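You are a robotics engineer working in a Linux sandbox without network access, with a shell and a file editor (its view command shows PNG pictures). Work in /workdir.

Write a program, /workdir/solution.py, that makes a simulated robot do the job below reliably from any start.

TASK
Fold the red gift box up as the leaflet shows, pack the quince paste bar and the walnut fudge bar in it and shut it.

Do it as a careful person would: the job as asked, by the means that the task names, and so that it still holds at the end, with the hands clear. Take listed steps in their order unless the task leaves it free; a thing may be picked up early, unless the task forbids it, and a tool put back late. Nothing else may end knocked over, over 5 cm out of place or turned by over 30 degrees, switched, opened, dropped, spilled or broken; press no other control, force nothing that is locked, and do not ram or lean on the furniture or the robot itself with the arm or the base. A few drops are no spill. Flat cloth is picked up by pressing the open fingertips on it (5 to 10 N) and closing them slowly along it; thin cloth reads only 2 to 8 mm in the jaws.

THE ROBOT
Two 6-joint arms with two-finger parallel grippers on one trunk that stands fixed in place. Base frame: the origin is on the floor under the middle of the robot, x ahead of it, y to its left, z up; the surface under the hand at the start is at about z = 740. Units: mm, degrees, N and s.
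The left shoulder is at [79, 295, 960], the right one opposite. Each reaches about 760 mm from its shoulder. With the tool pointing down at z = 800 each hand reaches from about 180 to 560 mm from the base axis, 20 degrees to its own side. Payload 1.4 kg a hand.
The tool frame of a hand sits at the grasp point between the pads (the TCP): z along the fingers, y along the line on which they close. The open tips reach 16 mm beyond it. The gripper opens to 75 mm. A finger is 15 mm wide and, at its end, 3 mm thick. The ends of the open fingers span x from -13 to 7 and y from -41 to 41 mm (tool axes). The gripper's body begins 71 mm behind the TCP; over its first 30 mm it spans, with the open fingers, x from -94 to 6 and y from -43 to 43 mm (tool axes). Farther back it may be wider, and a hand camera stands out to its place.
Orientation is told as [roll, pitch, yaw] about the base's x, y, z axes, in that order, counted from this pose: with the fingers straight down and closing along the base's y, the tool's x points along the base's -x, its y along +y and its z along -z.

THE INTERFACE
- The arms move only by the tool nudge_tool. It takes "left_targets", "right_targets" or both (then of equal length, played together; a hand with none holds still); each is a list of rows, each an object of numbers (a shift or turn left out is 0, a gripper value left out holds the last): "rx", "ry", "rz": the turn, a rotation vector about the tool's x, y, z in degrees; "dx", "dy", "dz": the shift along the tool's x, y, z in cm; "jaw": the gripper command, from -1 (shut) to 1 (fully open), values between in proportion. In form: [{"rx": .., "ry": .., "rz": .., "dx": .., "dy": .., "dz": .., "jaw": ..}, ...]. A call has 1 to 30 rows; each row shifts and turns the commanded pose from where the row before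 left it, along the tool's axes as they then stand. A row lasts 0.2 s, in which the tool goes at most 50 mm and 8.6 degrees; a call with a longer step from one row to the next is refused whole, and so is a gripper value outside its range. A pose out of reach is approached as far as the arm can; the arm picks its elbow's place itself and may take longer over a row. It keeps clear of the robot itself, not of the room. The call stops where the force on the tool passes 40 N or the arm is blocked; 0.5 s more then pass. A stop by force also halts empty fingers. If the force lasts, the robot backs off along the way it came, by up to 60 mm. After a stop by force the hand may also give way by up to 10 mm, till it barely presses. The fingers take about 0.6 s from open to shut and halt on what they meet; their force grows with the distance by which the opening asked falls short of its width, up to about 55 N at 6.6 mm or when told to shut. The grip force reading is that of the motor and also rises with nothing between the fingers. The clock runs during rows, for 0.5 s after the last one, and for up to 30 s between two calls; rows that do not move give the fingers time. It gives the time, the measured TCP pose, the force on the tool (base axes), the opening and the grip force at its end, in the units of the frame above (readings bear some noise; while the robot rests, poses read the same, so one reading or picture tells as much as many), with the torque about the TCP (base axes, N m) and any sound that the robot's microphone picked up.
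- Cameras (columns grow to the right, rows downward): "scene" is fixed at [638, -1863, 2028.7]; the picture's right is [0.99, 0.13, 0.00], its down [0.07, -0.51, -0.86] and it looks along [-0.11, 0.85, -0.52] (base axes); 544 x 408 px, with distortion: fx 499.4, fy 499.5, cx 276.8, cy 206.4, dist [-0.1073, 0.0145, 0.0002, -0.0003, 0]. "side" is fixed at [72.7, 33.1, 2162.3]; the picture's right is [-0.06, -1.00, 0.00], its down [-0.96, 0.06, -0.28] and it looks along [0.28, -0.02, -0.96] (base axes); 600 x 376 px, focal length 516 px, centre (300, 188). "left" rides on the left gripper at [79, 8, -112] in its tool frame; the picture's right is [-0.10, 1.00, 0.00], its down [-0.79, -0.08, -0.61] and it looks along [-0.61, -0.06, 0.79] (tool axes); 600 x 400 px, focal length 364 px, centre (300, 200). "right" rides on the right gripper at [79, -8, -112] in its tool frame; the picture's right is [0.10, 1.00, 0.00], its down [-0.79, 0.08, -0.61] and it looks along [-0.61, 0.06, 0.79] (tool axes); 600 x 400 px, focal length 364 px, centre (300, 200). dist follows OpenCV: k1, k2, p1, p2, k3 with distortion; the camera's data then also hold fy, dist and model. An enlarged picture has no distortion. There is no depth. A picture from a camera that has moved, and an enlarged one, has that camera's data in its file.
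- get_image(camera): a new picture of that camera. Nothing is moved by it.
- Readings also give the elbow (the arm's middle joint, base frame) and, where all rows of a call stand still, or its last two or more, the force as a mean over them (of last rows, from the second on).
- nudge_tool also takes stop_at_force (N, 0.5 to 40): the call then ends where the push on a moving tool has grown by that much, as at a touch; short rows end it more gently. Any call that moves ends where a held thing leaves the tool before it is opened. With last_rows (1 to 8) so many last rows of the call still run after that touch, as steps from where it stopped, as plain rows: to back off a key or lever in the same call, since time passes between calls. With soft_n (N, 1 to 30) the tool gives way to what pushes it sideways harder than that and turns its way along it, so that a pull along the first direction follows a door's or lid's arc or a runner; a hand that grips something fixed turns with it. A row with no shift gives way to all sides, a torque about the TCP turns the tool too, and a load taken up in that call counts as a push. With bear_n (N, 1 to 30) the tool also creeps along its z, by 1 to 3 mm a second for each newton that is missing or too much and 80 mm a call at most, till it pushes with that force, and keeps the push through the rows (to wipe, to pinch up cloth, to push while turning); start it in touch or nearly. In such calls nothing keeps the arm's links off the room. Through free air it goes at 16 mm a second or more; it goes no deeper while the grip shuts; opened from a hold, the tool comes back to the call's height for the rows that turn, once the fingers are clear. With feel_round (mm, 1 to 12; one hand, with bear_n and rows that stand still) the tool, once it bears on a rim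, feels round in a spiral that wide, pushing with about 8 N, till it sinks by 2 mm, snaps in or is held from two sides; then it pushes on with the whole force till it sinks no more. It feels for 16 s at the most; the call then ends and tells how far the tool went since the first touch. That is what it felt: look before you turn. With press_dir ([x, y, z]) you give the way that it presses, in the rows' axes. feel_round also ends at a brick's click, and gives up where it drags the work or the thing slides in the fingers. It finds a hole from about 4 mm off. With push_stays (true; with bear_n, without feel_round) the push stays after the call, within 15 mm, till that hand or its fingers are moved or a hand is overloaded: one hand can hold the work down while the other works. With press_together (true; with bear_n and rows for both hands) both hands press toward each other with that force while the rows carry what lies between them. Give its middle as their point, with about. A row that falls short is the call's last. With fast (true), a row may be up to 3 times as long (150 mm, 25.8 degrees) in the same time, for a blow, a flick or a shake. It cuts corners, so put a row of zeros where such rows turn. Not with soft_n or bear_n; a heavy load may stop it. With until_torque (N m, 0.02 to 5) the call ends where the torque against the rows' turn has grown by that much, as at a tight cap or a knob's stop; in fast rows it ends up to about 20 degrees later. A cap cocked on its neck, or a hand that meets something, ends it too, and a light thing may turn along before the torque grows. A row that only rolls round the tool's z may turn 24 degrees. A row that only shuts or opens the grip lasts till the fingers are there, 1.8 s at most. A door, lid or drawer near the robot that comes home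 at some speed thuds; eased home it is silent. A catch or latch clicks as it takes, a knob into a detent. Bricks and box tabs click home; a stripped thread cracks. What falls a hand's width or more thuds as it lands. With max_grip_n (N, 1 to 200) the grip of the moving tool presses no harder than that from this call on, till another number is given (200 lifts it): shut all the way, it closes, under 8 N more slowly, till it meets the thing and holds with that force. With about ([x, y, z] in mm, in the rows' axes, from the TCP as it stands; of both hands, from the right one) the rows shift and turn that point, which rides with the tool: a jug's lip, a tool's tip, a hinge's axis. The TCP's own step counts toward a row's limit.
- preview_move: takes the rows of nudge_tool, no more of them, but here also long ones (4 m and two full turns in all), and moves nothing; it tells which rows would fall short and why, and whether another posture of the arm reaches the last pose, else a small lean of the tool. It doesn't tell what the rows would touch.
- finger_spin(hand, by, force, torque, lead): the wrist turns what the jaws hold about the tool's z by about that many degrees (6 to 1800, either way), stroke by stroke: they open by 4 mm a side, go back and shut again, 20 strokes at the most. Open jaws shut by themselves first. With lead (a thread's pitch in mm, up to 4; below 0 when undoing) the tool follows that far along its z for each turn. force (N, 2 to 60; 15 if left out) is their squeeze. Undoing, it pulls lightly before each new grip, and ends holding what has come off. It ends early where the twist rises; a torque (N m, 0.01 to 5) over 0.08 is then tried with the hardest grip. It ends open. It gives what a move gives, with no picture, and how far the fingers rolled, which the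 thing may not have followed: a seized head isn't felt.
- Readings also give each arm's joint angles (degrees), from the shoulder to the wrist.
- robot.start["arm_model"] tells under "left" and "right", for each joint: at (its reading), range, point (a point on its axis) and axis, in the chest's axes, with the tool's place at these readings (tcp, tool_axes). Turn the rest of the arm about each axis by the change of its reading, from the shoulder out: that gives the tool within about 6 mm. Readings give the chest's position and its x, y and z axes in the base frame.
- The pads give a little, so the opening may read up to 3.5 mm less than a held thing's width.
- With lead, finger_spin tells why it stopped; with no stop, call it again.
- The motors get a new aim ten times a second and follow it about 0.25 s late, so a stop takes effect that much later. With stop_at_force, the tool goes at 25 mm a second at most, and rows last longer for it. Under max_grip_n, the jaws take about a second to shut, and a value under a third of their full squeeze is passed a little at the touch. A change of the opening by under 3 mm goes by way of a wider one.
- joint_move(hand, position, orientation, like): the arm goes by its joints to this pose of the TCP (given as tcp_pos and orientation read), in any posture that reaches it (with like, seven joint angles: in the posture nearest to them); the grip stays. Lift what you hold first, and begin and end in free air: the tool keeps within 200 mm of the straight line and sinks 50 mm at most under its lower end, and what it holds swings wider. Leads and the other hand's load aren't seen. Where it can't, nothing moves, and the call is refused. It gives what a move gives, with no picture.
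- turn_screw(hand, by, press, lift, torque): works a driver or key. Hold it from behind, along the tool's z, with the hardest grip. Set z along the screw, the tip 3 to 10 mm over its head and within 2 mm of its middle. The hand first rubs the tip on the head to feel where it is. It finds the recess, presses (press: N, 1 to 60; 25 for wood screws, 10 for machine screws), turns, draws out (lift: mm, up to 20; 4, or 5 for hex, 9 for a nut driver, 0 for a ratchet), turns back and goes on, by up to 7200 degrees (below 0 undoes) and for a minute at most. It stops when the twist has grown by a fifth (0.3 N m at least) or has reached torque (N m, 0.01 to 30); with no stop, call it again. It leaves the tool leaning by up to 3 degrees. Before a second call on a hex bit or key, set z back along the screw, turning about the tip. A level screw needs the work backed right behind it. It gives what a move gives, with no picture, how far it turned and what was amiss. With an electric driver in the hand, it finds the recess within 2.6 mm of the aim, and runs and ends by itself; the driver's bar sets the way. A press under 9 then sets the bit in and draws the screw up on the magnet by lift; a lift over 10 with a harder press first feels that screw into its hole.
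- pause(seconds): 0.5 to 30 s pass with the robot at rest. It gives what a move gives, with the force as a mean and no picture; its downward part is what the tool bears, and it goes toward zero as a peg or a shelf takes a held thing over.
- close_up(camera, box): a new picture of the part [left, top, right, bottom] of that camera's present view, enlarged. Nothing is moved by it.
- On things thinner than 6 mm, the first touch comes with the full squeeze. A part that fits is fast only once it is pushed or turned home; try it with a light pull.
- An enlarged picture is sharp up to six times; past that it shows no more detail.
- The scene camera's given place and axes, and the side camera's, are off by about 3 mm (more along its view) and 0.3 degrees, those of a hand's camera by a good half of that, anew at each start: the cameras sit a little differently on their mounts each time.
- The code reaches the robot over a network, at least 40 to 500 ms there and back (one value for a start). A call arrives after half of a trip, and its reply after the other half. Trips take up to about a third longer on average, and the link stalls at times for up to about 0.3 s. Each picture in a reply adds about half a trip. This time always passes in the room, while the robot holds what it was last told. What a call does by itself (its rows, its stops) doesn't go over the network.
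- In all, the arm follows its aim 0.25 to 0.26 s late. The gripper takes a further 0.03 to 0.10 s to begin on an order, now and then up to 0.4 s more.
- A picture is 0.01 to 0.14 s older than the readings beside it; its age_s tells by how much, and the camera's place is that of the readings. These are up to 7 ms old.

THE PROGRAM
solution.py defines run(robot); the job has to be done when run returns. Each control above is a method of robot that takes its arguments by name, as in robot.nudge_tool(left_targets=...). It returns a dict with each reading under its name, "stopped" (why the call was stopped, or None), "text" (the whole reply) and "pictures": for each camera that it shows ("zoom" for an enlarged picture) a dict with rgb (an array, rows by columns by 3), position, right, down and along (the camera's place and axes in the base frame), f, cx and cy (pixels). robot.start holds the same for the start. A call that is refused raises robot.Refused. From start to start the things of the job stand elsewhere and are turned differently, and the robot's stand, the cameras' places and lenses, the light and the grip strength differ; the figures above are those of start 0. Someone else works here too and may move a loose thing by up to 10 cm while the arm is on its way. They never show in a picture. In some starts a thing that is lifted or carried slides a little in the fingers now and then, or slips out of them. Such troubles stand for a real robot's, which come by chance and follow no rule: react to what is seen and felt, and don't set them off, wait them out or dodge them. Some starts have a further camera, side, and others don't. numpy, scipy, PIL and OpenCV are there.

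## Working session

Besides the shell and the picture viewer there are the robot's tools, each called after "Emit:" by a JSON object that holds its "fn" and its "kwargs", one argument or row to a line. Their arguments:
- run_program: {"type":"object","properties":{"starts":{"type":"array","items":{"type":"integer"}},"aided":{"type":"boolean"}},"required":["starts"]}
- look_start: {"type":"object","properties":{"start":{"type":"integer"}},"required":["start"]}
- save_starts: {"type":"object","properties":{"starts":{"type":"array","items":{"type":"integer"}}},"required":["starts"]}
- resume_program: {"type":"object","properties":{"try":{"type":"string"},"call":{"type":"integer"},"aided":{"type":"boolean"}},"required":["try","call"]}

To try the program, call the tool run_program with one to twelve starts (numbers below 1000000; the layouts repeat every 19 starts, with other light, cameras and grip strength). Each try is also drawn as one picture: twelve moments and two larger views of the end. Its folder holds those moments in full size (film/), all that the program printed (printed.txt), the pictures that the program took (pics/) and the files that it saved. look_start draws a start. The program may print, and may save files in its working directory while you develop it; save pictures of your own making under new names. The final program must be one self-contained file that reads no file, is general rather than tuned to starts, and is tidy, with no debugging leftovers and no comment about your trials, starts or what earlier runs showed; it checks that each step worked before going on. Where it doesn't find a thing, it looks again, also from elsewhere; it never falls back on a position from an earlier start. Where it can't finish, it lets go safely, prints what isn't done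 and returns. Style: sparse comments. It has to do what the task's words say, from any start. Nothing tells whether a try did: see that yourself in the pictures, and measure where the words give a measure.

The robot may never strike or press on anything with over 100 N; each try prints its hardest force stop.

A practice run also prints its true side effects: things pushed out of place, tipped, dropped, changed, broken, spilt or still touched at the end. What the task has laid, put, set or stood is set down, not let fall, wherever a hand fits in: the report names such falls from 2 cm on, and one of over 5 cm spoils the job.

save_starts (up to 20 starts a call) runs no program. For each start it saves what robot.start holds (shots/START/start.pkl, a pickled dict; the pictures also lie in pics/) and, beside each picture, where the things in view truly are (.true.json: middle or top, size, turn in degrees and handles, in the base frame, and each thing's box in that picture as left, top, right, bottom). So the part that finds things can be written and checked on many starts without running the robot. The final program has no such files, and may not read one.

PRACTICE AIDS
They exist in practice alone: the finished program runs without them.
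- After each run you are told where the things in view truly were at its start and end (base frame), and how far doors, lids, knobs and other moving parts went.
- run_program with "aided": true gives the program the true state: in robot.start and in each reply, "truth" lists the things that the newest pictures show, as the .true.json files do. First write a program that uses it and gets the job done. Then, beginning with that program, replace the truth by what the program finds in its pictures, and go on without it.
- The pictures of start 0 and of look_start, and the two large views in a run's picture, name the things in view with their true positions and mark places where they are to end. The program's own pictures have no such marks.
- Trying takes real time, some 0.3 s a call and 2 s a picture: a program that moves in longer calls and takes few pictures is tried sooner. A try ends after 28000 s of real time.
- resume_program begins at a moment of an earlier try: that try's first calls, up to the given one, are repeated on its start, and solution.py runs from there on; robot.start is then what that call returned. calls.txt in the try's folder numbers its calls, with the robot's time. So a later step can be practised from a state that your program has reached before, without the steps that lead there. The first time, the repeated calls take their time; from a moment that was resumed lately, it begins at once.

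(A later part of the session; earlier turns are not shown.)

```bash
cd /workdir; cat dev/job.py dev/job2.py dev/exp.py dev/e17.py mk.sh
```

```text
PAD = vec(7, -37.5, 16.5)
TOE = vec(7, 3, 16.5)




class Job:
    def __init__(self, robot):
        self.rig = Rig(robot)
        self.left, self.right = self.arms = self.rig.arms

    def slide(self, pair, end):
        """Cages the flat blank between two fingertips and slides it."""
        box, paths = self.box, {}
        for arm, nook, other in zip(self.arms, pair, pair[::-1]):
            inward = unit(vec(*other, 0) - vec(*nook, 0))

            def peg(box, gap, w, push, **more):
                p = box.at(*(vec(*nook, w) - inward * gap))
                return Step(p, arm.easy(p), push, jaw=-1, **more)
            way = [slid(box, end, s) for s in np.linspace(0, 1, 2 + int(remaining(box, end) / 40))]
            along = unit(end.at(*nook) - box.at(*nook) + 1e-6)
            paths[arm] = ([peg(box, 2, 70, (0, 0, 0))],
                          [peg(box, 2, 12, (0, 0, 0)), peg(box, 2, -3, -2 * UP, speed=35)],
                          [peg(b, -8, -3, 1.5 * along - 2 * UP) for b in way],
                          [peg(end, 0, 8, (0, 0, 0), speed=50), peg(end, 10, 80, (0, 0, 0))])
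        self.rig.swing({arm: paths[arm][0][0] for arm in self.arms})
        for stage, speed in ((1, 120), (2, 60), (3, 150)):
            self.rig.move({arm: paths[arm][stage] for arm in self.arms}, speed)
            self.note('slide', *self.arms)

    def hold(self, arm, step, force=18):
        """Presses the closed fingers on the card."""
        self.rig.move({arm: [step.but(12 * UP, jaw=-1), step.but(speed=35), step.but(-3 * UP, push=-force * UP)]}, 100)

    def unhold(self, arm, height=60):
        step = arm.step()
        self.rig.move({arm: [step.but(4 * UP, push=(0, 0, 0)), step.but(-step.R[:, 2] * height, push=(0, 0, 0))]}, 120)

    def catch_edge(self, arm, F, x, radius, pitch):
        """Gets a finger under the far edge of a row of flat panels.

        The first stroke drags the edge up by friction, which leaves a gap that the second one finds."""
        def at(inward, height, roll, push=(0, 0, 0), speed=None):
            return F((x, inward - radius, height), hand(180, pitch, -roll), push, 1, PAD, speed)

        for _ in range(4):
            self.rig.move({arm: [at(-10, 14, 8), at(-10, 0, 8, speed=35), at(-10, -3, 8, (0, 0, -3)),
                                 at(2, -3, 8, (0, 4, -3), 20), at(3, -4, 8, (0, 6, -12)), at(3, -3, 10, (0, 6, -3)),
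                                 at(4, 20, 8, (0, 6, 0), 35), at(9, 45, 8, (0, 6, 0), 35)]}, 100)
            self.note('scoop up', arm)
            self.rig.move({arm: [at(2, 32, 8), at(-10, 32, 8, speed=40)]}, 100)
            self.note('scoop', arm)
            self.rig.move({arm: [at(-10, 8, 12), at(-10, -3, 12, (0, 0, -3), 35), at(2, -3, 12, (0, 4, -3), 20),
                                 at(3, -3, 12, (0, 6, -1)), at(3, 3, 14, (0, 6, 0.5), 30), at(3, 9, 17, (0, 6, 1), 30)]}, 100)
            self.note('catch', arm)
            if F.local(arm.point())[1] + radius < 13:
                self.rig.move({arm: [at(4, 8, 30, (0, 5, 0)), at(8, 7, 45, (0, 4, 0)), at(14, 6, 55, (0, 3, 0)), at(20, 6, 55, (0, 2, 0), 25)]}, 80)
                self.note('deep', arm)
                return
            self.rig.move({arm: [at(5, 20, 12), at(-12, 20, 8)]}, 100)
        raise Failed('an edge of the blank could not be lifted')

    def wall_frames(self):
        return (Frame(self.box, (self.side, 0), (0, s), (0, v)) for s, v in ((1, 0), (1, -54.1), (-1, 54.1)))

    def push_wall(self, arm, F, pitch, way):
        """Bends a wall over to its stop with the closed fingers and keeps it there till the crease has set."""
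        def bend(radius, angle, roll, normal=0):
            return F.under(-20, radius, angle, hand(180, pitch, -roll), 0, normal, jaw=-1, tip=TOE)
        self.rig.move({arm: [bend(*point) for point in way] + [bend(54, 100, 45, 6), bend(55, 120, 42, 6.5), bend(56, 140, 40, 7)]}, 70)
        self.note('pushed', arm)
        self.rig.move({arm: [bend(56, 142, 40, 9)]})
        self.note('pushed', arm)
        self.rig.take(self.robot.pause(seconds=6))
        self.note('held', arm)
        self.rig.move({arm: [bend(54, 120, 42, 3), bend(54, 95, 45, 1), bend(54, 72, 45).but(speed=20), bend(120, 45, 40)]}, 60)

    def raise_back(self):
        lid_arm, front_arm = self.arms[::self.side]
        base, _, back = self.wall_frames()
        whole = Frame(self.box, (self.side, 0), (0, -1), (0, -54.1))
        on_front, on_base = (base((-30, v, CARD), hand(180, 5, roll), jaw=-1, tip=TOE) for v, roll in ((-72, -35), (-15, -54)))
        pitch = max((5, 15, 25), key=lambda p: lid_arm.comfort(
            [back.under(-30, r, a, hand(180, p, -roll)) for r, a, roll in ((240, 0, 8), (255, 35, 48), (213, 95, 15))]) - 0.3 * p)
        print('pitch', pitch)
        self.rig.swing({front_arm: on_front.but(70 * UP), lid_arm: back((-30, -240, 60), hand(180, pitch, -8), jaw=1, tip=PAD)})
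        self.hold(front_arm, on_front, 20)
        self.note('hold', front_arm)
        self.catch_edge(lid_arm, back, -30, 229.4, pitch)

        def curl(radius, angle, roll, inward=0, normal=0, jaw=1, pitch=pitch, F=back):
            return F.under(-30, radius, angle, hand(180, pitch, -roll), inward, normal, jaw=jaw, tip=(7, -18.75 * (jaw + 1), 16.5))
        self.rig.move({lid_arm: [curl(226, 6, 30, 5), curl(223, 13, 44, 4), curl(212, 22, 52, 3)]}, 80)
        self.rig.move({lid_arm: [curl(318, 28, 52, 0, 1, F=whole), curl(316, 48, 48, 0, 1.5, F=whole)]}, 120, rest=15)
        self.note('whole', lid_arm)
        self.rig.move({lid_arm: [curl(316, 30, 52, F=whole), curl(210, 22, 52)]}, 150)
        self.note('whole down', lid_arm)
        self.rig.move({front_arm: [on_front.but(2 * UP), on_front.but(12 * UP, speed=15), on_front.but(35 * UP), on_base.but(35 * UP)]}, 100)
        self.expect(front=16)
        self.note('free', front_arm)
        self.hold(front_arm, on_base, 20)
        self.note('hold', front_arm)
        self.rig.move({lid_arm: [curl(210, 35, 52, 0, 1), curl(212, 50, 48, 0, 1.5), curl(213, 65, 38, 0, 2), curl(213, 80, 25, 0, 2),
                                 curl(213, 100, 12, 0, 2)]}, 120, rest=8)
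        self.note('curl top', lid_arm)
        self.rig.move({lid_arm: [curl(213, 80, 25), curl(213, 65, 37), curl(213, 50, 45), curl(218, 36, 48), curl(260, 30, 48),
                                 curl(240, 15, 52, jaw=-1), curl(120, 13, 63, pitch=10, jaw=-1)]}, 150)
        self.expect(back=42)
        self.note('curl off', lid_arm)
        self.mark('curl')
        self.push_wall(lid_arm, back, 10, [(54, 28, 65), (53, 50, 62, 1), (53, 75, 52, 4)])
        self.expect(back=80)
        self.unhold(front_arm, 110)
        self.note('back off', lid_arm)
        self.mark('back')

    def raise_front(self):
        lid_arm, front_arm = self.arms[::self.side]
        base, front, _ = self.wall_frames()
        press = base((-35, 24, CARD), hand(180, 20, 0), jaw=-1, tip=(7, 0, 16.5))
        self.rig.swing({front_arm: front.under(-20, 130, 20, hand(180, 5, -45), jaw=-1, tip=TOE)})
        self.park(lid_arm)
        self.rig.swing({lid_arm: base((-60, 0, 270), hand(180, 40, 0))})
        self.rig.move({lid_arm: [press.but(100 * UP)]}, 200)
        self.hold(lid_arm, press, 18)
        self.note('hold', lid_arm)
        self.push_wall(front_arm, front, 5, [(85, 4, 52), (54, 5, 52), (52, 25, 50, 2), (52, 48, 48, 5), (53, 75, 47, 6)])
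        self.expect(front=80)
        self.unhold(lid_arm, 110)
        self.note('front off', front_arm)
        self.mark('walls')

    def park(self, *arms):
        self.rig.swing({arm: Step(vec(330, arm.chain.points[0][1], 1000), hand(180, 35)) for arm in arms})

    def turn_box(self, goal):
        side = self.side
        lid_arm, front_arm = self.arms[::side]

        def grip(box, height=48, pitch=15, jaw=None, **more):
            return Frame(box, (side, 0))((-45, -59, height), hand(180, pitch, 0), jaw=jaw, **more)
        self.park(front_arm)
        self.see()
        self.rig.move({lid_arm: [grip(self.box, 110, jaw=0.5), grip(self.box, speed=80)]}, 200)
        self.note('around', lid_arm)
        self.rig.move({lid_arm: [grip(self.box, jaw=-1)]}, rest=3)
        self.note('gripped', lid_arm)
        box = self.box
        self.box = slid(box, goal, 1)
        self.rig.move({lid_arm: [grip(slid(box, goal, s), 50) for s in np.linspace(0, 1, 7)] + [grip(goal)]}, 100)
        self.note('turned', lid_arm)
        self.rig.move({lid_arm: [grip(goal, jaw=0.3), grip(goal, 130)]}, 150)
        self.note('let go', lid_arm)
        self.mark('A')

    def side_frame(self, side):
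        """The frame on a side wall's crease, its second axis inward; the arm on that side and the other one."""
        return Frame(self.box, (0, 1), (-side, 0), (side * 88.3, 0)), *self.arms[::-side]

    def pin(self, side):
        """Holds the base down with the other arm, for the work on this side."""
        W, arm, other = self.side_frame(side)
        press = W((-3, 121, CARD), hand(180, 30, 12), jaw=-1, tip=(7, 0, 16.5))
        self.rig.swing({arm: W((-30, -70, 170), hand(180, 25, -35), jaw=-1), other: press.but(-170 * press.R[:, 2] + 20 * UP)})
        self.rig.move({other: [press.but(-60 * press.R[:, 2])]}, 200)
        self.hold(other, press, 18)
        self.note('pin', other)

    def unpin(self, side):
        self.unhold(self.side_frame(side)[2], 170)

    def fold_ears(self, side):
        W, arm, _ = self.side_frame(side)
        for ear, s in (('fear', -1), ('bear', 1)):
            name = ear + ('R' if side > 0 else 'L')

            def on(angle, force=0.0, back=0.0, speed=None):
                R = W((0, 0, 0), hand(180, 10 if s < 0 else np.clip(angle * 0.3, 0, 30), -48)).R
                E, t = self.box.but(**{name: angle}).panels()[name]
                p = E @ vec(side * 123, s * 72, -5) + t
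                p[2] = TABLE + 18 + max(angle, 0) / 20
                return Step(p - back * R[:, 2], R, force * E[:, 2], -1, speed=speed)
            self.rig.move({arm: [on(-30, back=70), on(-30), on(0, 0, speed=60), on(25, 2.5), on(50, 3.5), on(75, 4), on(100, 4), on(128, 4)]}, 100)
            self.note(name, arm)
            self.rig.take(self.robot.pause(seconds=4))
            self.note(name, arm)
            self.rig.move({arm: [on(100, 1.5), on(75, 0, speed=30), on(55, speed=40), on(50, back=90)]}, 120)
            self.expect(**{name: 72})
            self.note(name + ' off', arm)

    def raise_side(self, side):
        W, arm, _ = self.side_frame(side)
        n = 'R' if side > 0 else 'L'
        self.rig.move({arm: [W((-5, -146, 60), hand(180, 25, -8), jaw=1, tip=PAD)]}, 200)
        self.catch_edge(arm, W, -5, 135.4, 25)

        def curl(radius, angle, roll, inward=0, normal=0, jaw=1, pitch=25):
            return W.under(-5, radius, angle, hand(180, pitch, -roll), inward, normal, jaw=jaw, tip=(7, -18.75 * (jaw + 1), 16.5))
        self.rig.move({arm: [curl(115, 15, 55, 1, 1), curl(114, 30, 55, 0, 2), curl(113, 45, 52, 0, 2.5)]}, 80)
        self.note('side 45', arm)
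        self.rig.move({arm: [curl(114, 65, 48, 0, 2.5, 0.2), curl(114, 90, 40, 0, 2.5, -0.2)]}, 100, rest=15)
        self.note('side 90', arm)
        self.rig.move({arm: [curl(114, 65, 48, 0, 0, -0.2), curl(114, 45, 52, 0, 0, -0.2), curl(165, 35, 52, 0, 0, -0.2),
                             curl(200, 50, 40, 0, 0, -0.2)]}, 120)
        self.expect(**{'outer' + n: 48, 'top' + n: 3})
        self.note('side off', arm)

    def roll_side(self, side):
        W, arm, _ = self.side_frame(side)
        n = 'R' if side > 0 else 'L'

        def curl(radius, angle, roll, normal=0):
            return W.under(-5, radius, angle, hand(180, 25, -roll), 0, normal, jaw=-1, tip=TOE)

        def over(angle, roll, width, force, radius=46):
            c, s = np.cos(np.radians(angle)), np.sin(np.radians(angle))
            at = vec(-5, 3.3, 66) + radius * vec(0, s, c) + (1.3 + angle / 55) * vec(0, -c, s)
            return W(at, hand(180, 30, -roll), force * vec(0, c, -s), width / 37.5 - 1, (7, width / 2 + (3 if angle < 90 else 0), 16.5))
        self.rig.move({arm: [curl(190, 35, 52), curl(160, 30, 55), curl(112, 35, 55), curl(112, 60, 50, 1), curl(112, 88, 40, 2.5)]}, 120)
        self.note('roll 0', arm)
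        for step in ((0, 36, 75, 2.5), (20, 32, 75, 4.5), (45, 24, 75, 5), (70, 15, 75, 5), (95, 5, 75, 5), (120, 0, 66, 5), (140, 0, 48, 5), (160, 0, 28, 4), (175, 0, 14, 2)):
            self.rig.move({arm: [over(*step)]}, 60)
            self.note('roll %d' % step[0], arm)
        self.rig.move({arm: [W((-5, 3.3, 22), hand(180, 30, 0), jaw=-1, tip=(7, 0, 16.5))]}, rest=3)
        self.note('pinched', arm)
        self.rig.move({arm: [W((-5, 3.3, 22), hand(180, 30, 0), (0, 0, -10), jaw=-1, tip=(7, 0, 16.5))]}, rest=3)
        self.note('pressed', arm)
        self.rig.move({arm: [W((-5, 3.3, 24), hand(180, 30, 0), jaw=-0.3, tip=(7, 0, 16.5))]}, rest=3)
        self.note('open', arm)
        self.rig.move({arm: [W((-5, 3.3, 24), hand(180, 30, 0), jaw=0.3, tip=(7, 0, 16.5)), W((-50, 3.3, 150), hand(180, 30, 0), tip=(7, 0, 16.5))]})
        self.expect(**{'outer' + n: 90, 'top' + n: 90, 'inner' + n: 90, 'fear' + n: 90, 'bear' + n: 90, 'front': 88, 'back': 88})
        self.note('rolled', arm)

    def square_up(self, side):
        W, arm, _ = self.side_frame(side)
        n = 'R' if side > 0 else 'L'

        def behind(angle, out=0, speed=None):
            c, s = np.cos(np.radians(angle)), np.sin(np.radians(angle))
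            return W((65 + 115 * c - 0.4 * out, -24 - out, 115 * s + out * 0.6), hand(180, 25, -58), jaw=-1, tip=(7, 0, 16.5), speed=speed)

        def before(v, up=0, speed=None):
            return W((v, 25 - up * 0.6, 55 + up), hand(180, 10, -30), jaw=-1, tip=(-14, 0, 8), speed=speed)
        self.rig.move({arm: [behind(52, 60), behind(52), behind(96)]}, 150)
        self.note('back up', arm)
        self.rig.move({arm: [behind(72, speed=30), behind(72, 70), before(-60, 130), before(-95, 40), before(-95), before(-50, speed=60)]}, 150)
        self.note('front up', arm)
        self.rig.move({arm: [before(-75, speed=20), before(-80, 60), W((-30, -70, 170), hand(180, 25, -35))]}, 150)
        self.note('squared', arm)


np.set_printoptions(precision=1,suppress=True,linewidth=170)
SHORT={'front wall':'front','back wall':'back','lid':'lid','tuck flap':'tuck'}
for _s,_n in (('left','L'),('right','R')):
    for _a,_b in (('front ear','fear'),('back ear','bear'),('lid wing','wing'),('outer wall','outer'),('wall top','top'),('inner wall','inner')): SHORT[_s+' '+_a]=_b+_n
def truth(r):
    out={}
    for t in r.get('truth',[]):
        if t['name']=='red gift box': out['box']=(t['centre'],t['yaw'],t['tilt'])
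        elif 'now' in t: out[SHORT[t['name'][13:]]]=t['now']
        elif 'bar' in t['name']: out[t['name'].split()[0]]=(t['centre'],t['yaw'])
    return out
def run(robot):
    robot=Logged(robot)
    try: go(robot)
    finally: robot.save()
DRY=False
def dbg(a,q,m): b=a.balls(q); return f' miss {m:.0f} q {np.degrees(q).round()} low {(b[:,2]-b[:,3]).min()-TABLE:.0f}'
class X(Job):
    """experiment helper: works in the true box frame"""
    def __init__(s,robot):
        s.robot=robot; s.T={}; s.extra={}
        if STATE:
            import base64,zlib
            d=_pk.loads(zlib.decompress(base64.b64decode(STATE))); now=robot.start
            for c in d['start']['pictures'].values(): c['rgb']=np.zeros((8,8,3),'u1')
            robot.start=d['start']; s.rig=Rig(robot); s.T=d['T']; robot.n=d['n']; s.extra=d.get('extra',{})
            for a in s.rig.arms:
                a.rest_at(d[a.name]['aim']); a.__dict__.update(d[a.name])
        else: s.rig=Rig(robot)
        s.L,s.R=s.left,s.right=s.arms=s.rig.arms; s.__dict__.update(s.extra)
        s.upd(robot.start); s.box=s.real; globals()['JOB']=s
        take=s.rig.take
        def tk(r): s.upd(r); return take(r)
        s.rig.take=tk
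    def mark(s,name):
        s.extra={k:getattr(s,k) for k in ('side','near','far') if hasattr(s,k)}
        st={k:v for k,v in s.robot.start.items() if k not in('truth','pictures','text')}
        st['pictures']={c:{k:v for k,v in p.items() if k!='rgb'} for c,p in s.robot.start['pictures'].items()}
        d=dict(start=st,T=s.T,n=s.robot.n,extra=s.extra,**{a.name:{k:getattr(a,k) for k in('cal','side','jaw','aim','sent','q','want','trim','push','tip')} for a in s.rig.arms})
        _pk.dump(d,open(f'mark_{name}.pkl','wb')); print('MARK',name,s.robot.n)
    def home(s):
        for a,k in ((s.L,1),(s.R,-1)): s.rig.jump(a,vec(330,k*300,930),DOWN)
    def survey(s):
        s.home(); box=s.box; S=[]
        for a,k in ((s.L,1),(s.R,-1)):
            for *w,d in SURVEY:
                q=survey_joints(a,box.at(0,20),w,d); P=a.true(q)
                s.rig.swing({a:Step(*P,tip=(0,0,0))},rest=3)
                if DRY: continue
                v=s.rig.look(a); t=sight(v,box)
                if t: S.append((v,t))
                else: print('no sight',a.name,w)
            s.rig.swing({a:Step(vec(330,k*300,930),DOWN)})
        if not DRY:
            b,m=calibrate(S,box,(.3,.3,.3)); print('cal',b.state,m,[a.cal.round(2).tolist() for a in s.rig.arms])
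    def upd(s,r):
        t=truth(r); s.T.update(t)
        if t: s.live=set(t)
    def note(s,tag,*arms):
        for a in arms: s.st(a,tag)
    def expect(s,**k): s.box=s.box.but(**k)
    def see(s,*a,**k):
        if not DRY: s.box=s.real
    @property
    def real(s):
        c,y,_=s.T['box']; return Box(c[0],c[1],y,**{k:v for k,v in s.T.items() if k in PANELS})
    def F(s,side=1): return Frame(s.box,(side,0))
    def mv(s,a,steps,speed=120,tag=None,**k):
        s.rig.move({a:steps},speed,**k)
        if tag is not None: s.st(a,tag)
    def go(s,a,step,**k): s.rig.swing({a:step},**k)
    def st(s,a,tag=''):
        b=s.real; tip=b.local(a.point()); g=a.step(); w=np.degrees(logm(g.R@a.pose()[1].T))@b.R
        snd=[l for l in s.rig.last.get('text','').split('\n') if 'sound' in l or 'click' in l or 'heard' in l]
        i=lambda v:'(%d %d %d)'%tuple(np.round(v))
        print(tag,a.name[0],s.robot.n,'tip',i(tip),'err',i(b.local(g.at)-tip),'rot',i(w),'F',i(a.force@b.R),'w%.1f'%a.width,'|',s.state(),*snd)
    def state(s):
        return ' '.join(f'{k}={v:.{int(abs(v)<3)}f}' for k,v in s.T.items() if k not in('quince','walnut','box') and abs(v)>0.45 and k in getattr(s,'live',s.T))+' box %d,%d,%d %d %d'%(*s.T['box'][0],*s.T['box'][1:])
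    def look(s,c=(0,0,20),w=220,cam='side'):
        c0=s.robot.start['pictures'][cam]; d=s.box.at(*c)-c0['position']; z=d@c0['along']
        x=c0['cx']+c0['f']*(d@c0['right'])/z; y=c0['cy']+c0['f']*(d@c0['down'])/z; w=w*c0['f']/z
        W,H=(600,376) if cam=='side' else (544,408)
        s.upd(s.robot.close_up(camera=cam,box=[max(0,int(x-w)),max(0,int(y-.66*w)),min(W,int(x+w)),min(H,int(y+.66*w))])); print('   look',s.state())
    def pause(s,t,a,tag=''):
        s.rig.take(s.robot.pause(seconds=t)); s.st(a,f'{tag} +{t}s')
def go(robot):
    x=X(robot); x.side=1
    x.roll_side(-1); x.mark('rollL'); x.look(w=200); x.rig.look(x.L)
# mk.sh eN START [RUN MARK]
python3 - "$@" <<'P'
import sys,glob,base64,zlib,pickle
a=sys.argv[1:]; st=''
if len(a)>2:
    f=glob.glob(f'runs/{int(a[2]):03d}_*/mark_{a[3]}.pkl')[0]; b=open(f,'rb').read(); st=base64.b64encode(zlib.compress(b)).decode(); print('resume',f.split('/')[1],'call',pickle.loads(b)['n'])
open('solution.py','w').write(f'STATE={st!r}\n'+''.join(open(f'dev/{n}.py').read() for n in ('log','kin','boxm','vis','arm','plan','job','job2','exp',a[0])))
P
python3 dev/dry.py $2 2>&1 | uniq | tail -${TAIL:-30}
```

```bash
cd /workdir; cat dev/arm.py dev/boxm.py dev/kin.py
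```

```text
PLAY = np.radians([0.2, 0.0, 0.0, 0.12, 0.18, 0.18])
LAG = vec(0.1, 0.1, 0.1, 0.6, 0.6, 0.6)
STIFF = vec(80, 80, 80, 40, 10, 10) * 1000
TIP = vec(0, 0, 16)
UP = vec(0, 0, 1)
MIDDLE = vec(400, 0, TABLE)
HAND = np.array([(x, y, -82, 12) for x in (-83, -44, -5) for y in (-32, 0, 32)]
                + [(-44.5, 0, z, 31) for z in (-105, -135, -170)]
                + [(79, 0, -112, 20), (40, 0, -118, 9), (5, 0, -124, 9)], float)


class Failed(Exception):
    pass


class Step:
    """A pose of a hand, told by a working point on it (`tip`, tool axes), and the force to exert there."""

    def __init__(self, at, R, push=(0, 0, 0), jaw=None, tip=TIP, speed=None):
        self.at, self.R, self.push, self.jaw, self.tip, self.speed = at, R, vec(*push), jaw, vec(*tip), speed
        self.p = at - R @ self.tip

    def but(self, shift=(0, 0, 0), **changes):
        same = dict(at=self.at + shift, R=self.R, push=self.push, jaw=self.jaw, tip=self.tip, speed=self.speed)
        return Step(**{**same, **changes})


def hand(camera, pitch=0.0, roll=0.0):
    """Fingers down with the camera at that azimuth; the body then leans to the tool's y (roll) and x (pitch)."""
    return turn((0, 0, 1), camera - 180) @ DOWN @ turn((1, 0, 0), roll) @ turn((0, 1, 0), -pitch)


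class Frame:
    """Axes that lie in the box's plane. They may be mirrored, so that one routine serves both sides."""

    def __init__(self, box, first=(1, 0), second=(0, 1), origin=(0, 0)):
        self.R, self.t = box.R @ np.c_[(*first, 0), (*second, 0), UP], box.at(*origin)
        self.flip = vec(1, round(np.linalg.det(self.R)), 1)

    def at(self, *xyz):
        return self.R @ vec(*xyz) + self.t

    def local(self, p):
        return (p - self.t) @ self.R

    def __call__(self, at, R, push=(0, 0, 0), jaw=None, tip=TIP, speed=None):
        return Step(self.at(*at), self.R @ R * self.flip, self.R @ vec(*push), jaw, self.flip * tip, speed)

    def under(self, x, radius, angle, R, inward=0.0, normal=0.0, **more):
        """A step on the outside of a panel that is raised by `angle` about the first axis."""
        c, s = np.cos(np.radians(angle)), np.sin(np.radians(angle))
        out, n = vec(0, -c, s), vec(0, s, c)
        return self(vec(x, 0, CARD / 2) + radius * out - CARD / 2 * n, R, normal * n - inward * out, **more)


class Arm:
    """One arm: its calibration, and the command that leads it through the joints' friction."""

    def __init__(self, name, start):
        self.name = name
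        self.chain = Chain(start['arm_model'][name], vec(*start['chest position']))
        self.cal = np.zeros(18)
        self.band = np.radians([0.25, 1.15, 1.1, 1.2, 0.9, 0.8])
        self.jaw = 1.0
        self.read(start)
        self.sent = p, R = self.chain.fk(self.q)[:2]
        self.rest_at(self.q)
        view = View(start['pictures'][name])
        self.mount = R.T @ (view.p - p), R.T @ view.R

    def rest_at(self, q):
        self.aim, self.want, self.side, self.trim = q, q, np.zeros(6), np.zeros(6)
        self.push, self.tip = np.zeros(3), TIP

    def read(self, reply):
        n = self.name
        q = np.radians(np.array(reply[n + '_joint angles'])[REAL])
        self.q = self.chain.ik(vec(*reply[n + '_tcp_pos']), from_rpy(reply[n + '_orientation']), q, False)[0]
        self.force = vec(*reply[n + '_wrist_force'])
        self.width = reply[n + '_width']

    def true(self, q, side=0.0, cal=None):
        cal = self.cal if cal is None else cal
        p, R = self.chain.fk(q + np.radians(cal[:6]) - PLAY * side)[:2]
        E = expm(np.radians(cal[9:12]))
        return E @ (p - MIDDLE) + MIDDLE + cal[6:9], E @ R

    def pose(self):
        return self.true(self.q, self.side)

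    def point(self):
        p, R = self.pose()
        return p + R @ self.tip

    def step(self):
        """Where the arm is meant to be now."""
        p, R = self.true(self.aim)
        return Step(p + R @ self.tip, R, self.push, self.jaw, self.tip)

    def jacobian(self):
        _, R, J, _ = self.chain.fk(self.aim)
        return np.vstack([J[:3] + np.cross(J[3:].T, R @ self.tip).T, J[3:]])

    def camera(self, q, side=0.0, cal=None):
        cal = self.cal if cal is None else cal
        p, R = self.true(q, side, cal)
        return p + R @ (self.mount[0] + cal[12:15]), R @ self.mount[1] @ expm(np.radians(cal[15:]))

    def aimed(self, eye, at, roll=0.0):
        """The tool pose that puts the camera at `eye`, looking at `at`."""
        z = unit(at - eye)
        x = unit(np.cross(vec(0, 0, 1), z))
        R = np.c_[x, np.cross(z, x), z] @ turn((0, 0, 1), roll) @ self.mount[1].T
        return eye - R @ self.mount[0], R

    def joints(self, p, R, near):
        E, off = expm(np.radians(self.cal[9:12])), np.radians(self.cal[:6])
        q = self.chain.ik(E.T @ (p - MIDDLE - self.cal[6:9]) + MIDDLE, E.T @ R, near + off, False)
        return q[0] - off, q[1]

    def solve(self, p, R):
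        """Joints for a true pose, elbow up, whatever the present posture."""
        q = self.joints(p, R, np.radians([25, 30, 95, 45, 90, 0]))[0]
        q[5] = (q[5] + np.pi) % (2 * np.pi) - np.pi
        return self.joints(p, R, q)

    def distance(self, p):
        return np.linalg.norm((p - self.chain.points[0])[:2])

    def easy(self, p):
        """The orientation with a straight wrist at p, leaning outward only as far as the reach demands."""
        x, y, _ = self.chain.points[0] - p
        return hand(np.degrees(np.arctan2(y, x)), np.clip((self.distance(p) - 450) * 0.27, 0, 35))

    def balls(self, q):
        """Spheres (x, y, z, radius) round the hand without its fingertips, its camera and the forearm."""
        p, R = self.true(q)
        points = self.chain.fk(q)[3]
        points = points + (p + R @ vec(-44.5, 0, -131) - points[5])
        out = [np.c_[p + HAND[:, :3] @ R.T, HAND[:, 3]], np.r_[points[4], 42], np.r_[points[3], 42]]
        out += [np.r_[points[3] + (points[2] - points[3]) * s, 40] for s in (0.2, 0.4, 0.6, 0.8, 1)]
        return np.vstack(out)

    def room(self, q):
        return np.degrees(np.minimum(q - self.chain.lo, self.chain.hi - q).min())

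    def check(self, q, miss, goal):
        balls = self.balls(q)
        to_trunk = np.hypot(np.maximum(balls[:, 0] - 168, 0), np.maximum(np.abs(balls[:, 2] - 875) - 30, 0)) - balls[:, 3]
        if miss > 1 or self.room(q) < 0 or (balls[:, 2] - balls[:, 3]).min() < TABLE or to_trunk.min() < 0:
            raise Failed('the %s hand cannot reach %s' % (self.name, goal.at.round()) + dbg(self, q, miss))

    def comfort(self, steps):
        """The least room, in degrees, that the joints keep to their limits at these steps."""
        return min(self.room(q) - 10 * miss for step in steps for q, miss in [self.solve(step.p, step.R)])

    def row(self, q):
        """The next row, which takes the joints to q and bends their springs for the wanted push."""
        lead, self.aim = LAG * (q - self.aim), q
        want = q + self.trim
        self.side, self.want = np.clip(self.side + (want - self.want) / np.radians(0.25), -1, 1), want
        bend = self.jacobian()[:3].T @ self.push / STIFF
        qc = np.clip(want + bend + (self.band + PLAY) * self.side + lead, self.chain.lo + 0.01, self.chain.hi - 0.01)
        p, R = self.chain.fk(qc)[:2]
        p0, R0 = self.sent
        d, w = R0.T @ (p - p0), logm(R0.T @ R)
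        k = min(1, 48 / max(np.linalg.norm(d), 1e-9), 0.147 / max(np.linalg.norm(w), 1e-9))
        self.sent = p0 + R0 @ d * k, R0 @ expm(w * k)
        values = np.r_[d * k / 10, np.degrees(w * k), self.jaw]
        return dict(zip(('dx', 'dy', 'dz', 'rx', 'ry', 'rz', 'jaw'), map(float, values)))


class Rig:
    def __init__(self, robot):
        self.robot = robot
        self.left, self.right = Arm('left', robot.start), Arm('right', robot.start)
        self.arms = self.left, self.right
        self.last = robot.start

    def take(self, reply):
        self.last = reply
        for arm in self.arms:
            arm.read(reply)
        return reply

    def jump(self, arm, p, R):
        q = arm.joints(p, R, arm.q)[0]
        p, R = arm.chain.fk(q)[:2]
        self.take(self.robot.joint_move(hand=arm.name, position=p.tolist(), orientation=to_rpy(R).tolist()))
        arm.sent = p, R
        arm.rest_at(q)

    def play(self, rows, **options):
        for i in range(0, len(next(iter(rows.values()))), 30):
            reply = self.take(self.robot.nudge_tool(
                **{arm.name + '_targets': r[i:i + 30] for arm, r in rows.items()}, **options))
            if reply['stopped']:
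                for arm in self.arms:
                    arm.sent = arm.chain.fk(arm.q)[:2]
                    arm.rest_at(arm.q)
                raise Failed(reply['stopped'])
            if 'out of reach' in reply['text']:
                raise Failed([l for l in reply['text'].split('\n') if 'out of reach' in l][0])
        return reply

    def move(self, paths, speed=120.0, rest=1, trimmed=False, **options):
        """Leads each arm through its list of steps; the lists are played together."""
        now, tracks = {arm: (arm.step(), arm.aim) for arm in paths}, {arm: [] for arm in paths}
        for goals in zip(*paths.values()):
            n, legs = 1, []
            for arm, goal in zip(paths, goals):
                here, pace = now[arm][0], goal.speed or speed
                start, twist = here.p + here.R @ goal.tip, logm(here.R.T @ goal.R)
                goal = goal.but(jaw=here.jaw) if goal.jaw is None else goal
                legs.append((arm, here, goal, start, twist))
                n = max(n, np.linalg.norm(goal.at - start) / (0.2 * pace), np.linalg.norm(goal.push - here.push) / 5,
                        np.degrees(np.linalg.norm(twist)) / min(6.5, 0.15 * pace), 1.5 * abs(goal.jaw - here.jaw))
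            n = int(np.ceil(n - 0.05))
            for arm, here, goal, start, twist in legs:
                q = now[arm][1]
                for s in np.arange(1, n + 1) / n:
                    R = here.R @ expm(twist * s)
                    q, miss = arm.joints(start + (goal.at - start) * s - R @ goal.tip, R, q)
                    arm.check(q, miss, goal)
                    tracks[arm].append((q, here.push + (goal.push - here.push) * s, here.jaw + (goal.jaw - here.jaw) * s, goal.tip))
                now[arm] = goal, q
        rows = {arm: [] for arm in paths}
        for arm, track in tracks.items():
            for q, arm.push, arm.jaw, arm.tip in track + track[-1:] * rest:
                arm.trim = arm.trim * (1 if trimmed else 0.7)
                rows[arm].append(arm.row(q))
        return self.play(rows, **options)

    def settle(self, arms, within=1.0, tries=2, loose=None, gain=0.9):
        """Trims the commands until the working points are where they are meant to be, except along `loose`."""
        for _ in range(tries):
            rows = {}
            for arm in arms:
                goal = arm.step()
                e, w = goal.at - arm.point(), logm(goal.R @ arm.pose()[1].T)
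                if loose is not None:
                    e = e - loose * (e @ loose)
                if np.linalg.norm(e) > within or np.linalg.norm(w) > 0.025 * within:
                    arm.trim = arm.trim + gain * np.linalg.solve(arm.jacobian(), np.r_[e, w])
                    rows[arm] = [arm.row(arm.aim) for _ in range(2)]
            if not rows:
                break
            self.play(rows)

    def swing(self, goals, speed=250.0, rest=1):
        """Takes the arms through free air to these steps, straight in the joints' space."""
        ends = {arm: arm.solve(goal.p, goal.R) for arm, goal in goals.items()}
        n = 1
        for arm, (q, miss) in ends.items():
            arm.check(q, miss, goals[arm])
            poses = [arm.true(arm.aim + (q - arm.aim) * s) for s in np.linspace(0, 1, 11)]
            for a, b in zip(poses, poses[1:]):
                n = max(n, 10 * np.linalg.norm(b[0] - a[0]) / (0.18 * speed), 10 * np.degrees(np.linalg.norm(logm(a[1].T @ b[1]))) / 7.5)
            arm.push, arm.trim, arm.tip = np.zeros(3), np.zeros(6), goals[arm].tip
            if goals[arm].jaw is not None:
                arm.jaw = goals[arm].jaw
        steps = np.linspace(0, 1, int(np.ceil(n)) + 1)[1:].tolist() + [1] * rest
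        return self.play({arm: [arm.row(q0 + (q - q0) * s) for q0 in [arm.aim] for s in steps] for arm, (q, _) in ends.items()})

    def look(self, arm):
        view = View(self.robot.get_image(camera=arm.name)['pictures'][arm.name])
        R = view.R @ arm.mount[1].T
        view.arm, view.side = arm, arm.side.copy()
        view.q = arm.chain.ik(view.p - R @ arm.mount[0], R, arm.q, False)[0]
        view.p, view.R = arm.camera(view.q, view.side)
        return view


CAL_SPREAD = vec(3, 3, 3, 4, 3, 3, 12, 12, 12, 1, 1, 1, 1.7, 1.7, 1.7, 0.2, 0.2, 0.2)


def sight(view, box):
    """The camera's pose in the flat blank's frame, from the blank's outline; None if it isn't seen well."""
    box, shifts, close = fit_box([view], box, dict(x=40, y=40, yaw=10), (25, 5), (40, 30, 20, 12, 8, 5, 3, 3))
    if sum(close.values()) >= 110:
        return box.local(view.p + shifts[0, :3]), box.R.T @ expm(np.radians(shifts[0, 3:])) @ view.R


def calibrate(sights, box, spread=(30, 30, 3)):
    """Fits both arms' errors and the blank's place to the sights. Returns the blank and each sight's miss."""
    arms = list(dict.fromkeys(view.arm for view, _ in sights))

    def unpack(x):
        return (box.but(**{n: box[n] + d * s for n, d, s in zip(('x', 'y', 'yaw'), x, spread)}),
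                dict(zip(arms, x[3:].reshape(-1, 18) * CAL_SPREAD)))

    def errors(x):
        model, cals = unpack(x)
        out = []
        for view, (p, R) in sights:
            p1, R1 = view.arm.camera(view.q, view.side, cals[view.arm])
            p2, R2 = model.at(*p), model.R @ R
            out.append(np.r_[p1 - p2 + (R1 - R2)[:, 2] * 160, np.degrees(logm(R1 @ R2.T)) * 4])
        return np.r_[np.ravel(out), 0.7 * x]

    fit = least_squares(errors, np.zeros(3 + 18 * len(arms)))
    box, cals = unpack(fit.x)
    for arm in arms:
        arm.cal = cals[arm]
    return box, np.linalg.norm(fit.fun[:6 * len(sights)].reshape(-1, 6), axis=1)


SURVEY = [(65, 90, 35, 380), (15, 75, -70, 290), (50, 112, 70, 290), (55, 66, -60, 290), (15, 103, 0, 270), (52, 66, 45, 290)]


def survey_joints(arm, at, wrist, distance):
    """Joints with the given wrist angles that put `at` in the middle of the picture, the hand well off the table."""
    def miss(q):
        p, R = arm.camera(np.r_[q, np.radians(wrist)])
        return p + R[:, 2] * distance - at
    while True:
        q = np.r_[least_squares(miss, np.radians([25, 20, 100])).x, np.radians(wrist)]
        if arm.true(q)[0][2] > TABLE + 85 or distance > 500:
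            return q
        distance += 10


# The blank, in its own frame: u to the right, v towards the lid, w up from the table.
TABLE = 740.0
CARD = 2.6


def mirrored(half):
    return half + [(-u, v) for u, v in half[::-1]]


def blank_panels():
    """name: (parent, point on the crease, direction of the crease, outline)"""
    ear = [(84.9, 57.2), (131.6, 57.4), (135.3, 61.2), (135.3, 101.5), (110.3, 115.5), (84.9, 117.3)]
    wing = [(76.6, 122.5), (87.6, 124), (99.3, 129.5), (111, 138.8), (122.6, 151.8), (133.6, 167.1),
            (133.6, 198.1), (76.6, 217.9)]
    panels = {
        'base': (None, (0, 0), (1, 0), mirrored([(88.3, -54.1), (88.3, 54.1)])),
        'front': ('base', (0, -54.1), (-1, 0), mirrored(
            [(4, -109), (9.3, -112.8), (11, -119.2), (86, -119.2), (86, -54.1)])),
        'back': ('base', (0, 54.1), (1, 0), mirrored([(86, 54.1), (86, 120)])),
        'lid': ('back', (0, 118.8), (1, 0), mirrored([(77.8, 118.8), (77.8, 225.1)])),
        'tuck': ('lid', (0, 223.9), (1, 0), mirrored(
            [(72.8, 223.9), (72.8, 261), (71.1, 269.6), (66.2, 276.9), (58.9, 281.8), (50.3, 283.5)])),
    }
    for s, n in ((1, 'R'), (-1, 'L')):
        for name, parent, at, outline in (
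                ('fear', 'front', 84.9, [(u, -v) for u, v in ear[::-1]]),
                ('bear', 'back', 84.9, ear),
                ('wing', 'lid', 76.6, wing),
                ('outer', 'base', 88.3, [(88.3, -54.3), (99, -55.5), (154.6, -55.5), (154.6, 55.5), (99, 55.5), (88.3, 54.3)]),
                ('top', 'outer' + n, 153.4, [(153.4, -51.5), (160, -51.5), (160, 51.5), (153.4, 51.5)]),
                ('inner', 'top' + n, 160.0, [(160, -51.5), (223.7, -48.3), (223.7, 48.3), (160, 51.5)])):
            panels[name + n] = (parent, (s * at, 0), (0, -s), [(s * u, v) for u, v in outline[::s]])
    return panels


PANELS = blank_panels()


def panel_poses(folds):
    """Turn and shift of each panel from the flat blank, for fold angles in degrees."""
    poses = {}
    for name, (parent, at, axis, _) in PANELS.items():
        R, t = poses[parent] if parent else (np.eye(3), np.zeros(3))
        angle = folds.get(name, 0)
        if angle:
            c, E = vec(*at, CARD / 2), turn((*axis, 0), angle)
            R, t = R @ E, t + R @ (c - E @ c)
        poses[name] = R, t
    return poses


def edge_samples(outline, step=4.0):
    points, along = [], []
    for a, b in zip(outline, outline[1:] + outline[:1]):
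        a, b = vec(*a, 0), vec(*b, 0)
        n = int(round(np.linalg.norm(b - a) / step))
        for i in range(n):
            points.append(a + (b - a) * (i + 0.5) / n)
            along.append(unit(b - a))
    return np.array(points), np.array(along)


EDGES = {name: edge_samples(p[3]) for name, p in PANELS.items()}
CORNERS = {name: np.array([(u, v, w) for u, v in p[3] for w in (0, CARD)]) for name, p in PANELS.items()}
import numpy as np
import cv2
from scipy.ndimage import map_coordinates
from scipy.optimize import least_squares
from scipy.spatial.transform import Rotation

DOWN = np.diag([-1.0, 1.0, -1.0])
REAL = [0, 1, 3, 4, 5, 6]


def vec(*a):
    return np.array(a, float)


def unit(v):
    v = np.asarray(v, float)
    return v / np.linalg.norm(v)


def expm(w):
    return cv2.Rodrigues(np.asarray(w, float))[0]


def logm(R):
    return Rotation.from_matrix(R).as_rotvec()


def turn(axis, deg):
    return expm(unit(axis) * np.radians(deg))


def from_rpy(rpy):
    return Rotation.from_euler('xyz', rpy, degrees=True).as_matrix() @ DOWN


def to_rpy(R):
    return Rotation.from_matrix(R @ DOWN).as_euler('xyz', degrees=True)


class Chain:
    """Kinematics of one arm in the base frame; joint angles in radians."""

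    def __init__(self, model, chest):
        self.q0 = np.radians(np.array(model['at'])[REAL])
        self.lo, self.hi = np.radians(np.array(model['range'])[REAL]).T
        self.points = np.array(model['point'])[REAL] + chest
        self.axes = [unit(a) for a in np.array(model['axis'])[REAL]]
        self.tcp = np.array(model['tcp']) + chest
        self.tool = Rotation.from_matrix(np.array(model['tool_axes']).T).as_matrix()

    def fk(self, q):
        R, t = np.eye(3), np.zeros(3)
        axes, points = [], []
        for a, c, d in zip(self.axes, self.points, q - self.q0):
            axes.append(R @ a)
            points.append(R @ c + t)
            E = expm(a * d)
            R, t = R @ E, t + R @ (c - E @ c)
        p = R @ self.tcp + t
        axes, points = np.array(axes), np.array(points)
        J = np.hstack([np.cross(axes, p - points), axes]).T
        return p, R @ self.tool, J, points

    def ik(self, p, R, q, clip=True):
        q = np.array(q, float)
        w = vec(1, 1, 1, 200, 200, 200)
        for _ in range(40):
            p1, R1, J, _ = self.fk(q)
            e = np.r_[p - p1, logm(R @ R1.T)] * w
            if np.linalg.norm(e) < 0.01:
                break
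            J = J * w[:, None]
            dq = np.linalg.solve(J.T @ J + 25 * np.eye(6), J.T @ e)
            q += dq * min(1, 0.5 / np.abs(dq).max())
            if clip:
                q = np.clip(q, self.lo, self.hi)
        return q, np.linalg.norm(e)
```

Emit:
{"fn": "resume_program", "kwargs": {
  "try": "046_start17",
  "call": 107,
  "aided": true
}}

```text
start 17: the program ran to its end; ended at 328 s after 16 calls; force stops 0; side effects: gift box is still touched; picture: runs/047_start17/film.png
truly, at the start (base frame, mm): red gift box middle [458.0, -45.0, 741.0], turned -49.0 degrees; quince paste bar middle [435.0, 341.0, 749.0], turned -130.0 degrees; red gift box inside top [461.0, -43.0, 743.0], turned -49.0 degrees; walnut fudge bar middle [392.0, -300.0, 749.0], turned -36.0 degrees; red gift box left inner wall middle [333.0, 101.0, 741.0], turned to 0.0 degrees (shut 90.0, open 0.0); red gift box left wall top middle [356.0, 74.0, 741.0], turned to 0.0 degrees (shut 90.0, open 0.0); red gift box left front ear middle [322.0, -18.0, 741.0], turned to -0.0 degrees (shut 90.0, open 0.0); red gift box left outer wall middle [379.0, 47.0, 741.0], turned to -0.0 degrees (shut 90.0, open 0.0); red gift box left back ear middle [452.0, 93.0, 741.0], turned to 0.0 degrees (shut 90.0, open 0.0); red gift box front wall middle [392.0, -101.0, 741.0], turned to 0.0 degrees (shut 90.0, open 0.0); red gift box left lid wing middle [522.0, 143.0, 741.0], turned to 0.0 degrees (shut 90.0, open 0.0); red gift box back wall middle [524.0, 11.0, 741.0], turned to -0.0 degrees (shut 90.0, open 0.0); red gift box right front ear middle [464.0, -183.0, 741.0], turned to -0.0 degrees (shut 90.0, open 0.0); red gift box lid middle [588.0, 66.0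, 741.0], turned to -0.0 degrees (shut 90.0, open 0.0); red gift box right outer wall middle [536.0, -137.0, 741.0], turned to -0.0 degrees (shut 90.0, open 0.0)
truly, at the end (base frame, mm): red gift box middle [413.0, -1.0, 741.0], turned -94.0 degrees; quince paste bar middle [435.0, 341.0, 749.0], turned -130.0 degrees; red gift box inside top [417.0, -2.0, 743.0], turned -94.0 degrees; walnut fudge bar middle [392.0, -300.0, 749.0], turned -36.0 degrees; red gift box right front ear middle [371.0, -86.0, 776.0], turned to 82.8 degrees (shut 90.0, open 0.0); red gift box front wall middle [354.0, 3.0, 773.0], turned to 81.1 degrees (shut 90.0, open 0.0); red gift box right back ear middle [450.0, -97.0, 779.0], turned to 72.3 degrees (shut 90.0, open 0.0); red gift box back wall middle [479.0, -7.0, 772.0], turned to 67.3 degrees (shut 90.0, open 0.0); red gift box right outer wall middle [403.0, -122.0, 742.0], turned to 0.5 degrees (shut 90.0, open 0.0); red gift box left inner wall middle [421.0, 100.0, 814.0], turned to 69.4 degrees (shut 90.0, open 0.0); red gift box right wall top middle [401.0, -158.0, 742.0], turned to 0.1 degrees (shut 90.0, open 0.0); red gift box left front ear middle [384.0, 89.0, 776.0], turned to 82.9 degrees (shut 90.0, open 0.0); red gift box left wall top middle [423.0, 128.0, 796.0], turned to 31.4 degrees (shut 90.0, open 0.0); red gift box left back ear middle [465.0, 87.0, 779.0], turned to 71.4 degrees (shut 90.0, open 0.0); red gift box lid middle [512.0, -9.0, 850.0], turned to 0.3 degrees (shut 90.0, open 0.0); red gift box left outer wall middle [421.0, 107.0, 767.0], turned to 51.4 degrees (shut 90.0, open 0.0)
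truly, parts that move: red gift box left inner wall turns from 90 (shut) to 0 (open) degrees: 0 at the start, 0 to 124.7 on the way, 69.4 at the end; red gift box left wall top turns from 90 (shut) to 0 (open) degrees: 0 at the start, 0 to 63.1 on the way, 31.4 at the end; red gift box left front ear turns from 90 (shut) to 0 (open) degrees: -0 at the start, -0 to 105.5 on the way, 82.9 at the end; red gift box left outer wall turns from 90 (shut) to 0 (open) degrees: -0 at the start, -0 to 92.4 on the way, 51.4 at the end; red gift box left back ear turns from 90 (shut) to 0 (open) degrees: 0 at the start, 0 to 99 on the way, 71.4 at the end; red gift box front wall turns from 90 (shut) to 0 (open) degrees: 0 at the start, 0 to 92.6 on the way, 81.1 at the end; red gift box left lid wing turns from 90 (shut) to 0 (open) degrees: 0 at the start, 0 to 4.1 on the way, 1.3 at the end; red gift box back wall turns from 90 (shut) to 0 (open) degrees: -0 at the start, -0 to 92.3 on the way, 67.3 at the end
ox 410,-4,741 -94 0
roll 20 l 110 tip (-68 -9 107) err (-3 4 2) rot (1 1 0) F (-2 0 -2) w74.6 | innerL=11 topL=13 fearL=96 outerL=91 bearL=93 front=81 wingL=1.3 back=69 fearR=83 bearR=72 box 410,-4,741 -94 0
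roll 45 l 111 tip (-51 -10 95) err (-3 5 5) rot (1 0 0) F (-3 -4 2) w74.7 | innerL=14 topL=34 fearL=106 outerL=92 bearL=97 front=81 wingL=1.3 back=69 fearR=83 bearR=72 box 410,-4,741 -94 0
roll 70 l 112 tip (-43 -9 77) err (0 4 7) rot (1 0 0) F (-3 -3 3) w74.7 | innerL=17 topL=60 fearL=98 outerL=91 bearL=99 front=81 wingL=1.3 back=69 fearR=83 bearR=72 box 410,-4,741 -94 0
roll 95 l 113 tip (-48 -9 55) err (9 4 10) rot (1 -2 0) F (-3 -4 4) w74.7 | innerL=50 topL=63 fearL=94 outerL=91 bearL=98 front=81 wingL=1.3 back=69 fearR=83 bearR=72 box 410,-4,741 -94 0
roll 120 l 114 tip (-52 -7 38) err (9 2 8) rot (1 -2 0) F (-1 -3 2) w66.1 | innerL=80 topL=58 fearL=89 outerL=88 bearL=89 front=81 wingL=1.3 back=68 fearR=83 bearR=72 box 410,-4,741 -94 0
roll 140 l 115 tip (-60 -4 30) err (8 -2 3) rot (-1 -1 0) F (3 -1 6) w47.8 | innerL=96 topL=52 fearL=89 outerL=89 bearL=89 front=81 wingL=1.3 back=68 fearR=83 bearR=72 box 411,-4,741 -94 0
roll 160 l 116 tip (-63 -4 29) err (0 -3 -5) rot (-1 -1 0) F (2 -3 10) w28.8 | innerL=104 topL=49 fearL=89 outerL=89 bearL=89 front=81 wingL=1.3 back=68 fearR=83 outerR=0.6 bearR=72 box 412,-2,741 -94 0
roll 175 l 117 tip (-74 -4 29) err (0 -4 -9) rot (-1 -1 0) F (0 -4 12) w17.6 | innerL=117 topL=48 fearL=90 outerL=90 bearL=89 front=81 wingL=1.3 back=68 fearR=83 outerR=0.5 bearR=72 box 413,-2,741 -94 0
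pinched l 118 tip (-82 -3 29) err (1 -4 -7) rot (-1 0 0) F (1 1 3) w8.5 | innerL=125 topL=53 fearL=90 outerL=90 bearL=90 front=81 wingL=1.3 back=68 fearR=83 outerR=0.5 bearR=72 box 413,-1,741 -94 0
pressed l 119 tip (-83 -5 27) err (1 -3 -5) rot (-1 0 0) F (0 -1 15) w8.5 | innerL=124 topL=54 fearL=90 outerL=90 bearL=90 front=81 wingL=1.3 back=68 fearR=83 outerR=0.5 bearR=72 box 413,-1,741 -94 0
open l 120 tip (-74 -2 30) err (-8 -6 -6) rot (-2 2 1) F (0 0 -2) w27.4 | innerL=116 topL=37 fearL=89 outerL=90 bearL=89 front=81 wingL=1.3 back=67 fearR=83 outerR=0.5 bearR=72 box 413,-1,741 -94 0
rolled l 121 tip (-84 -55 149) err (2 2 1) rot (0 0 -1) F (-1 0 -3) w48.5 | innerL=69 topL=31 fearL=83 outerL=51 bearL=71 front=81 back=67 fearR=83 outerR=0.5 bearR=72 box 413,-1,741 -94 0
MARK rollL 121
   look innerL=69 topL=31 fearL=83 outerL=51 bearL=71 front=81 back=67 fearR=83 outerR=0.5 bearR=72 box 413,-1,741 -94 0
real time 53.2 calls 123
```

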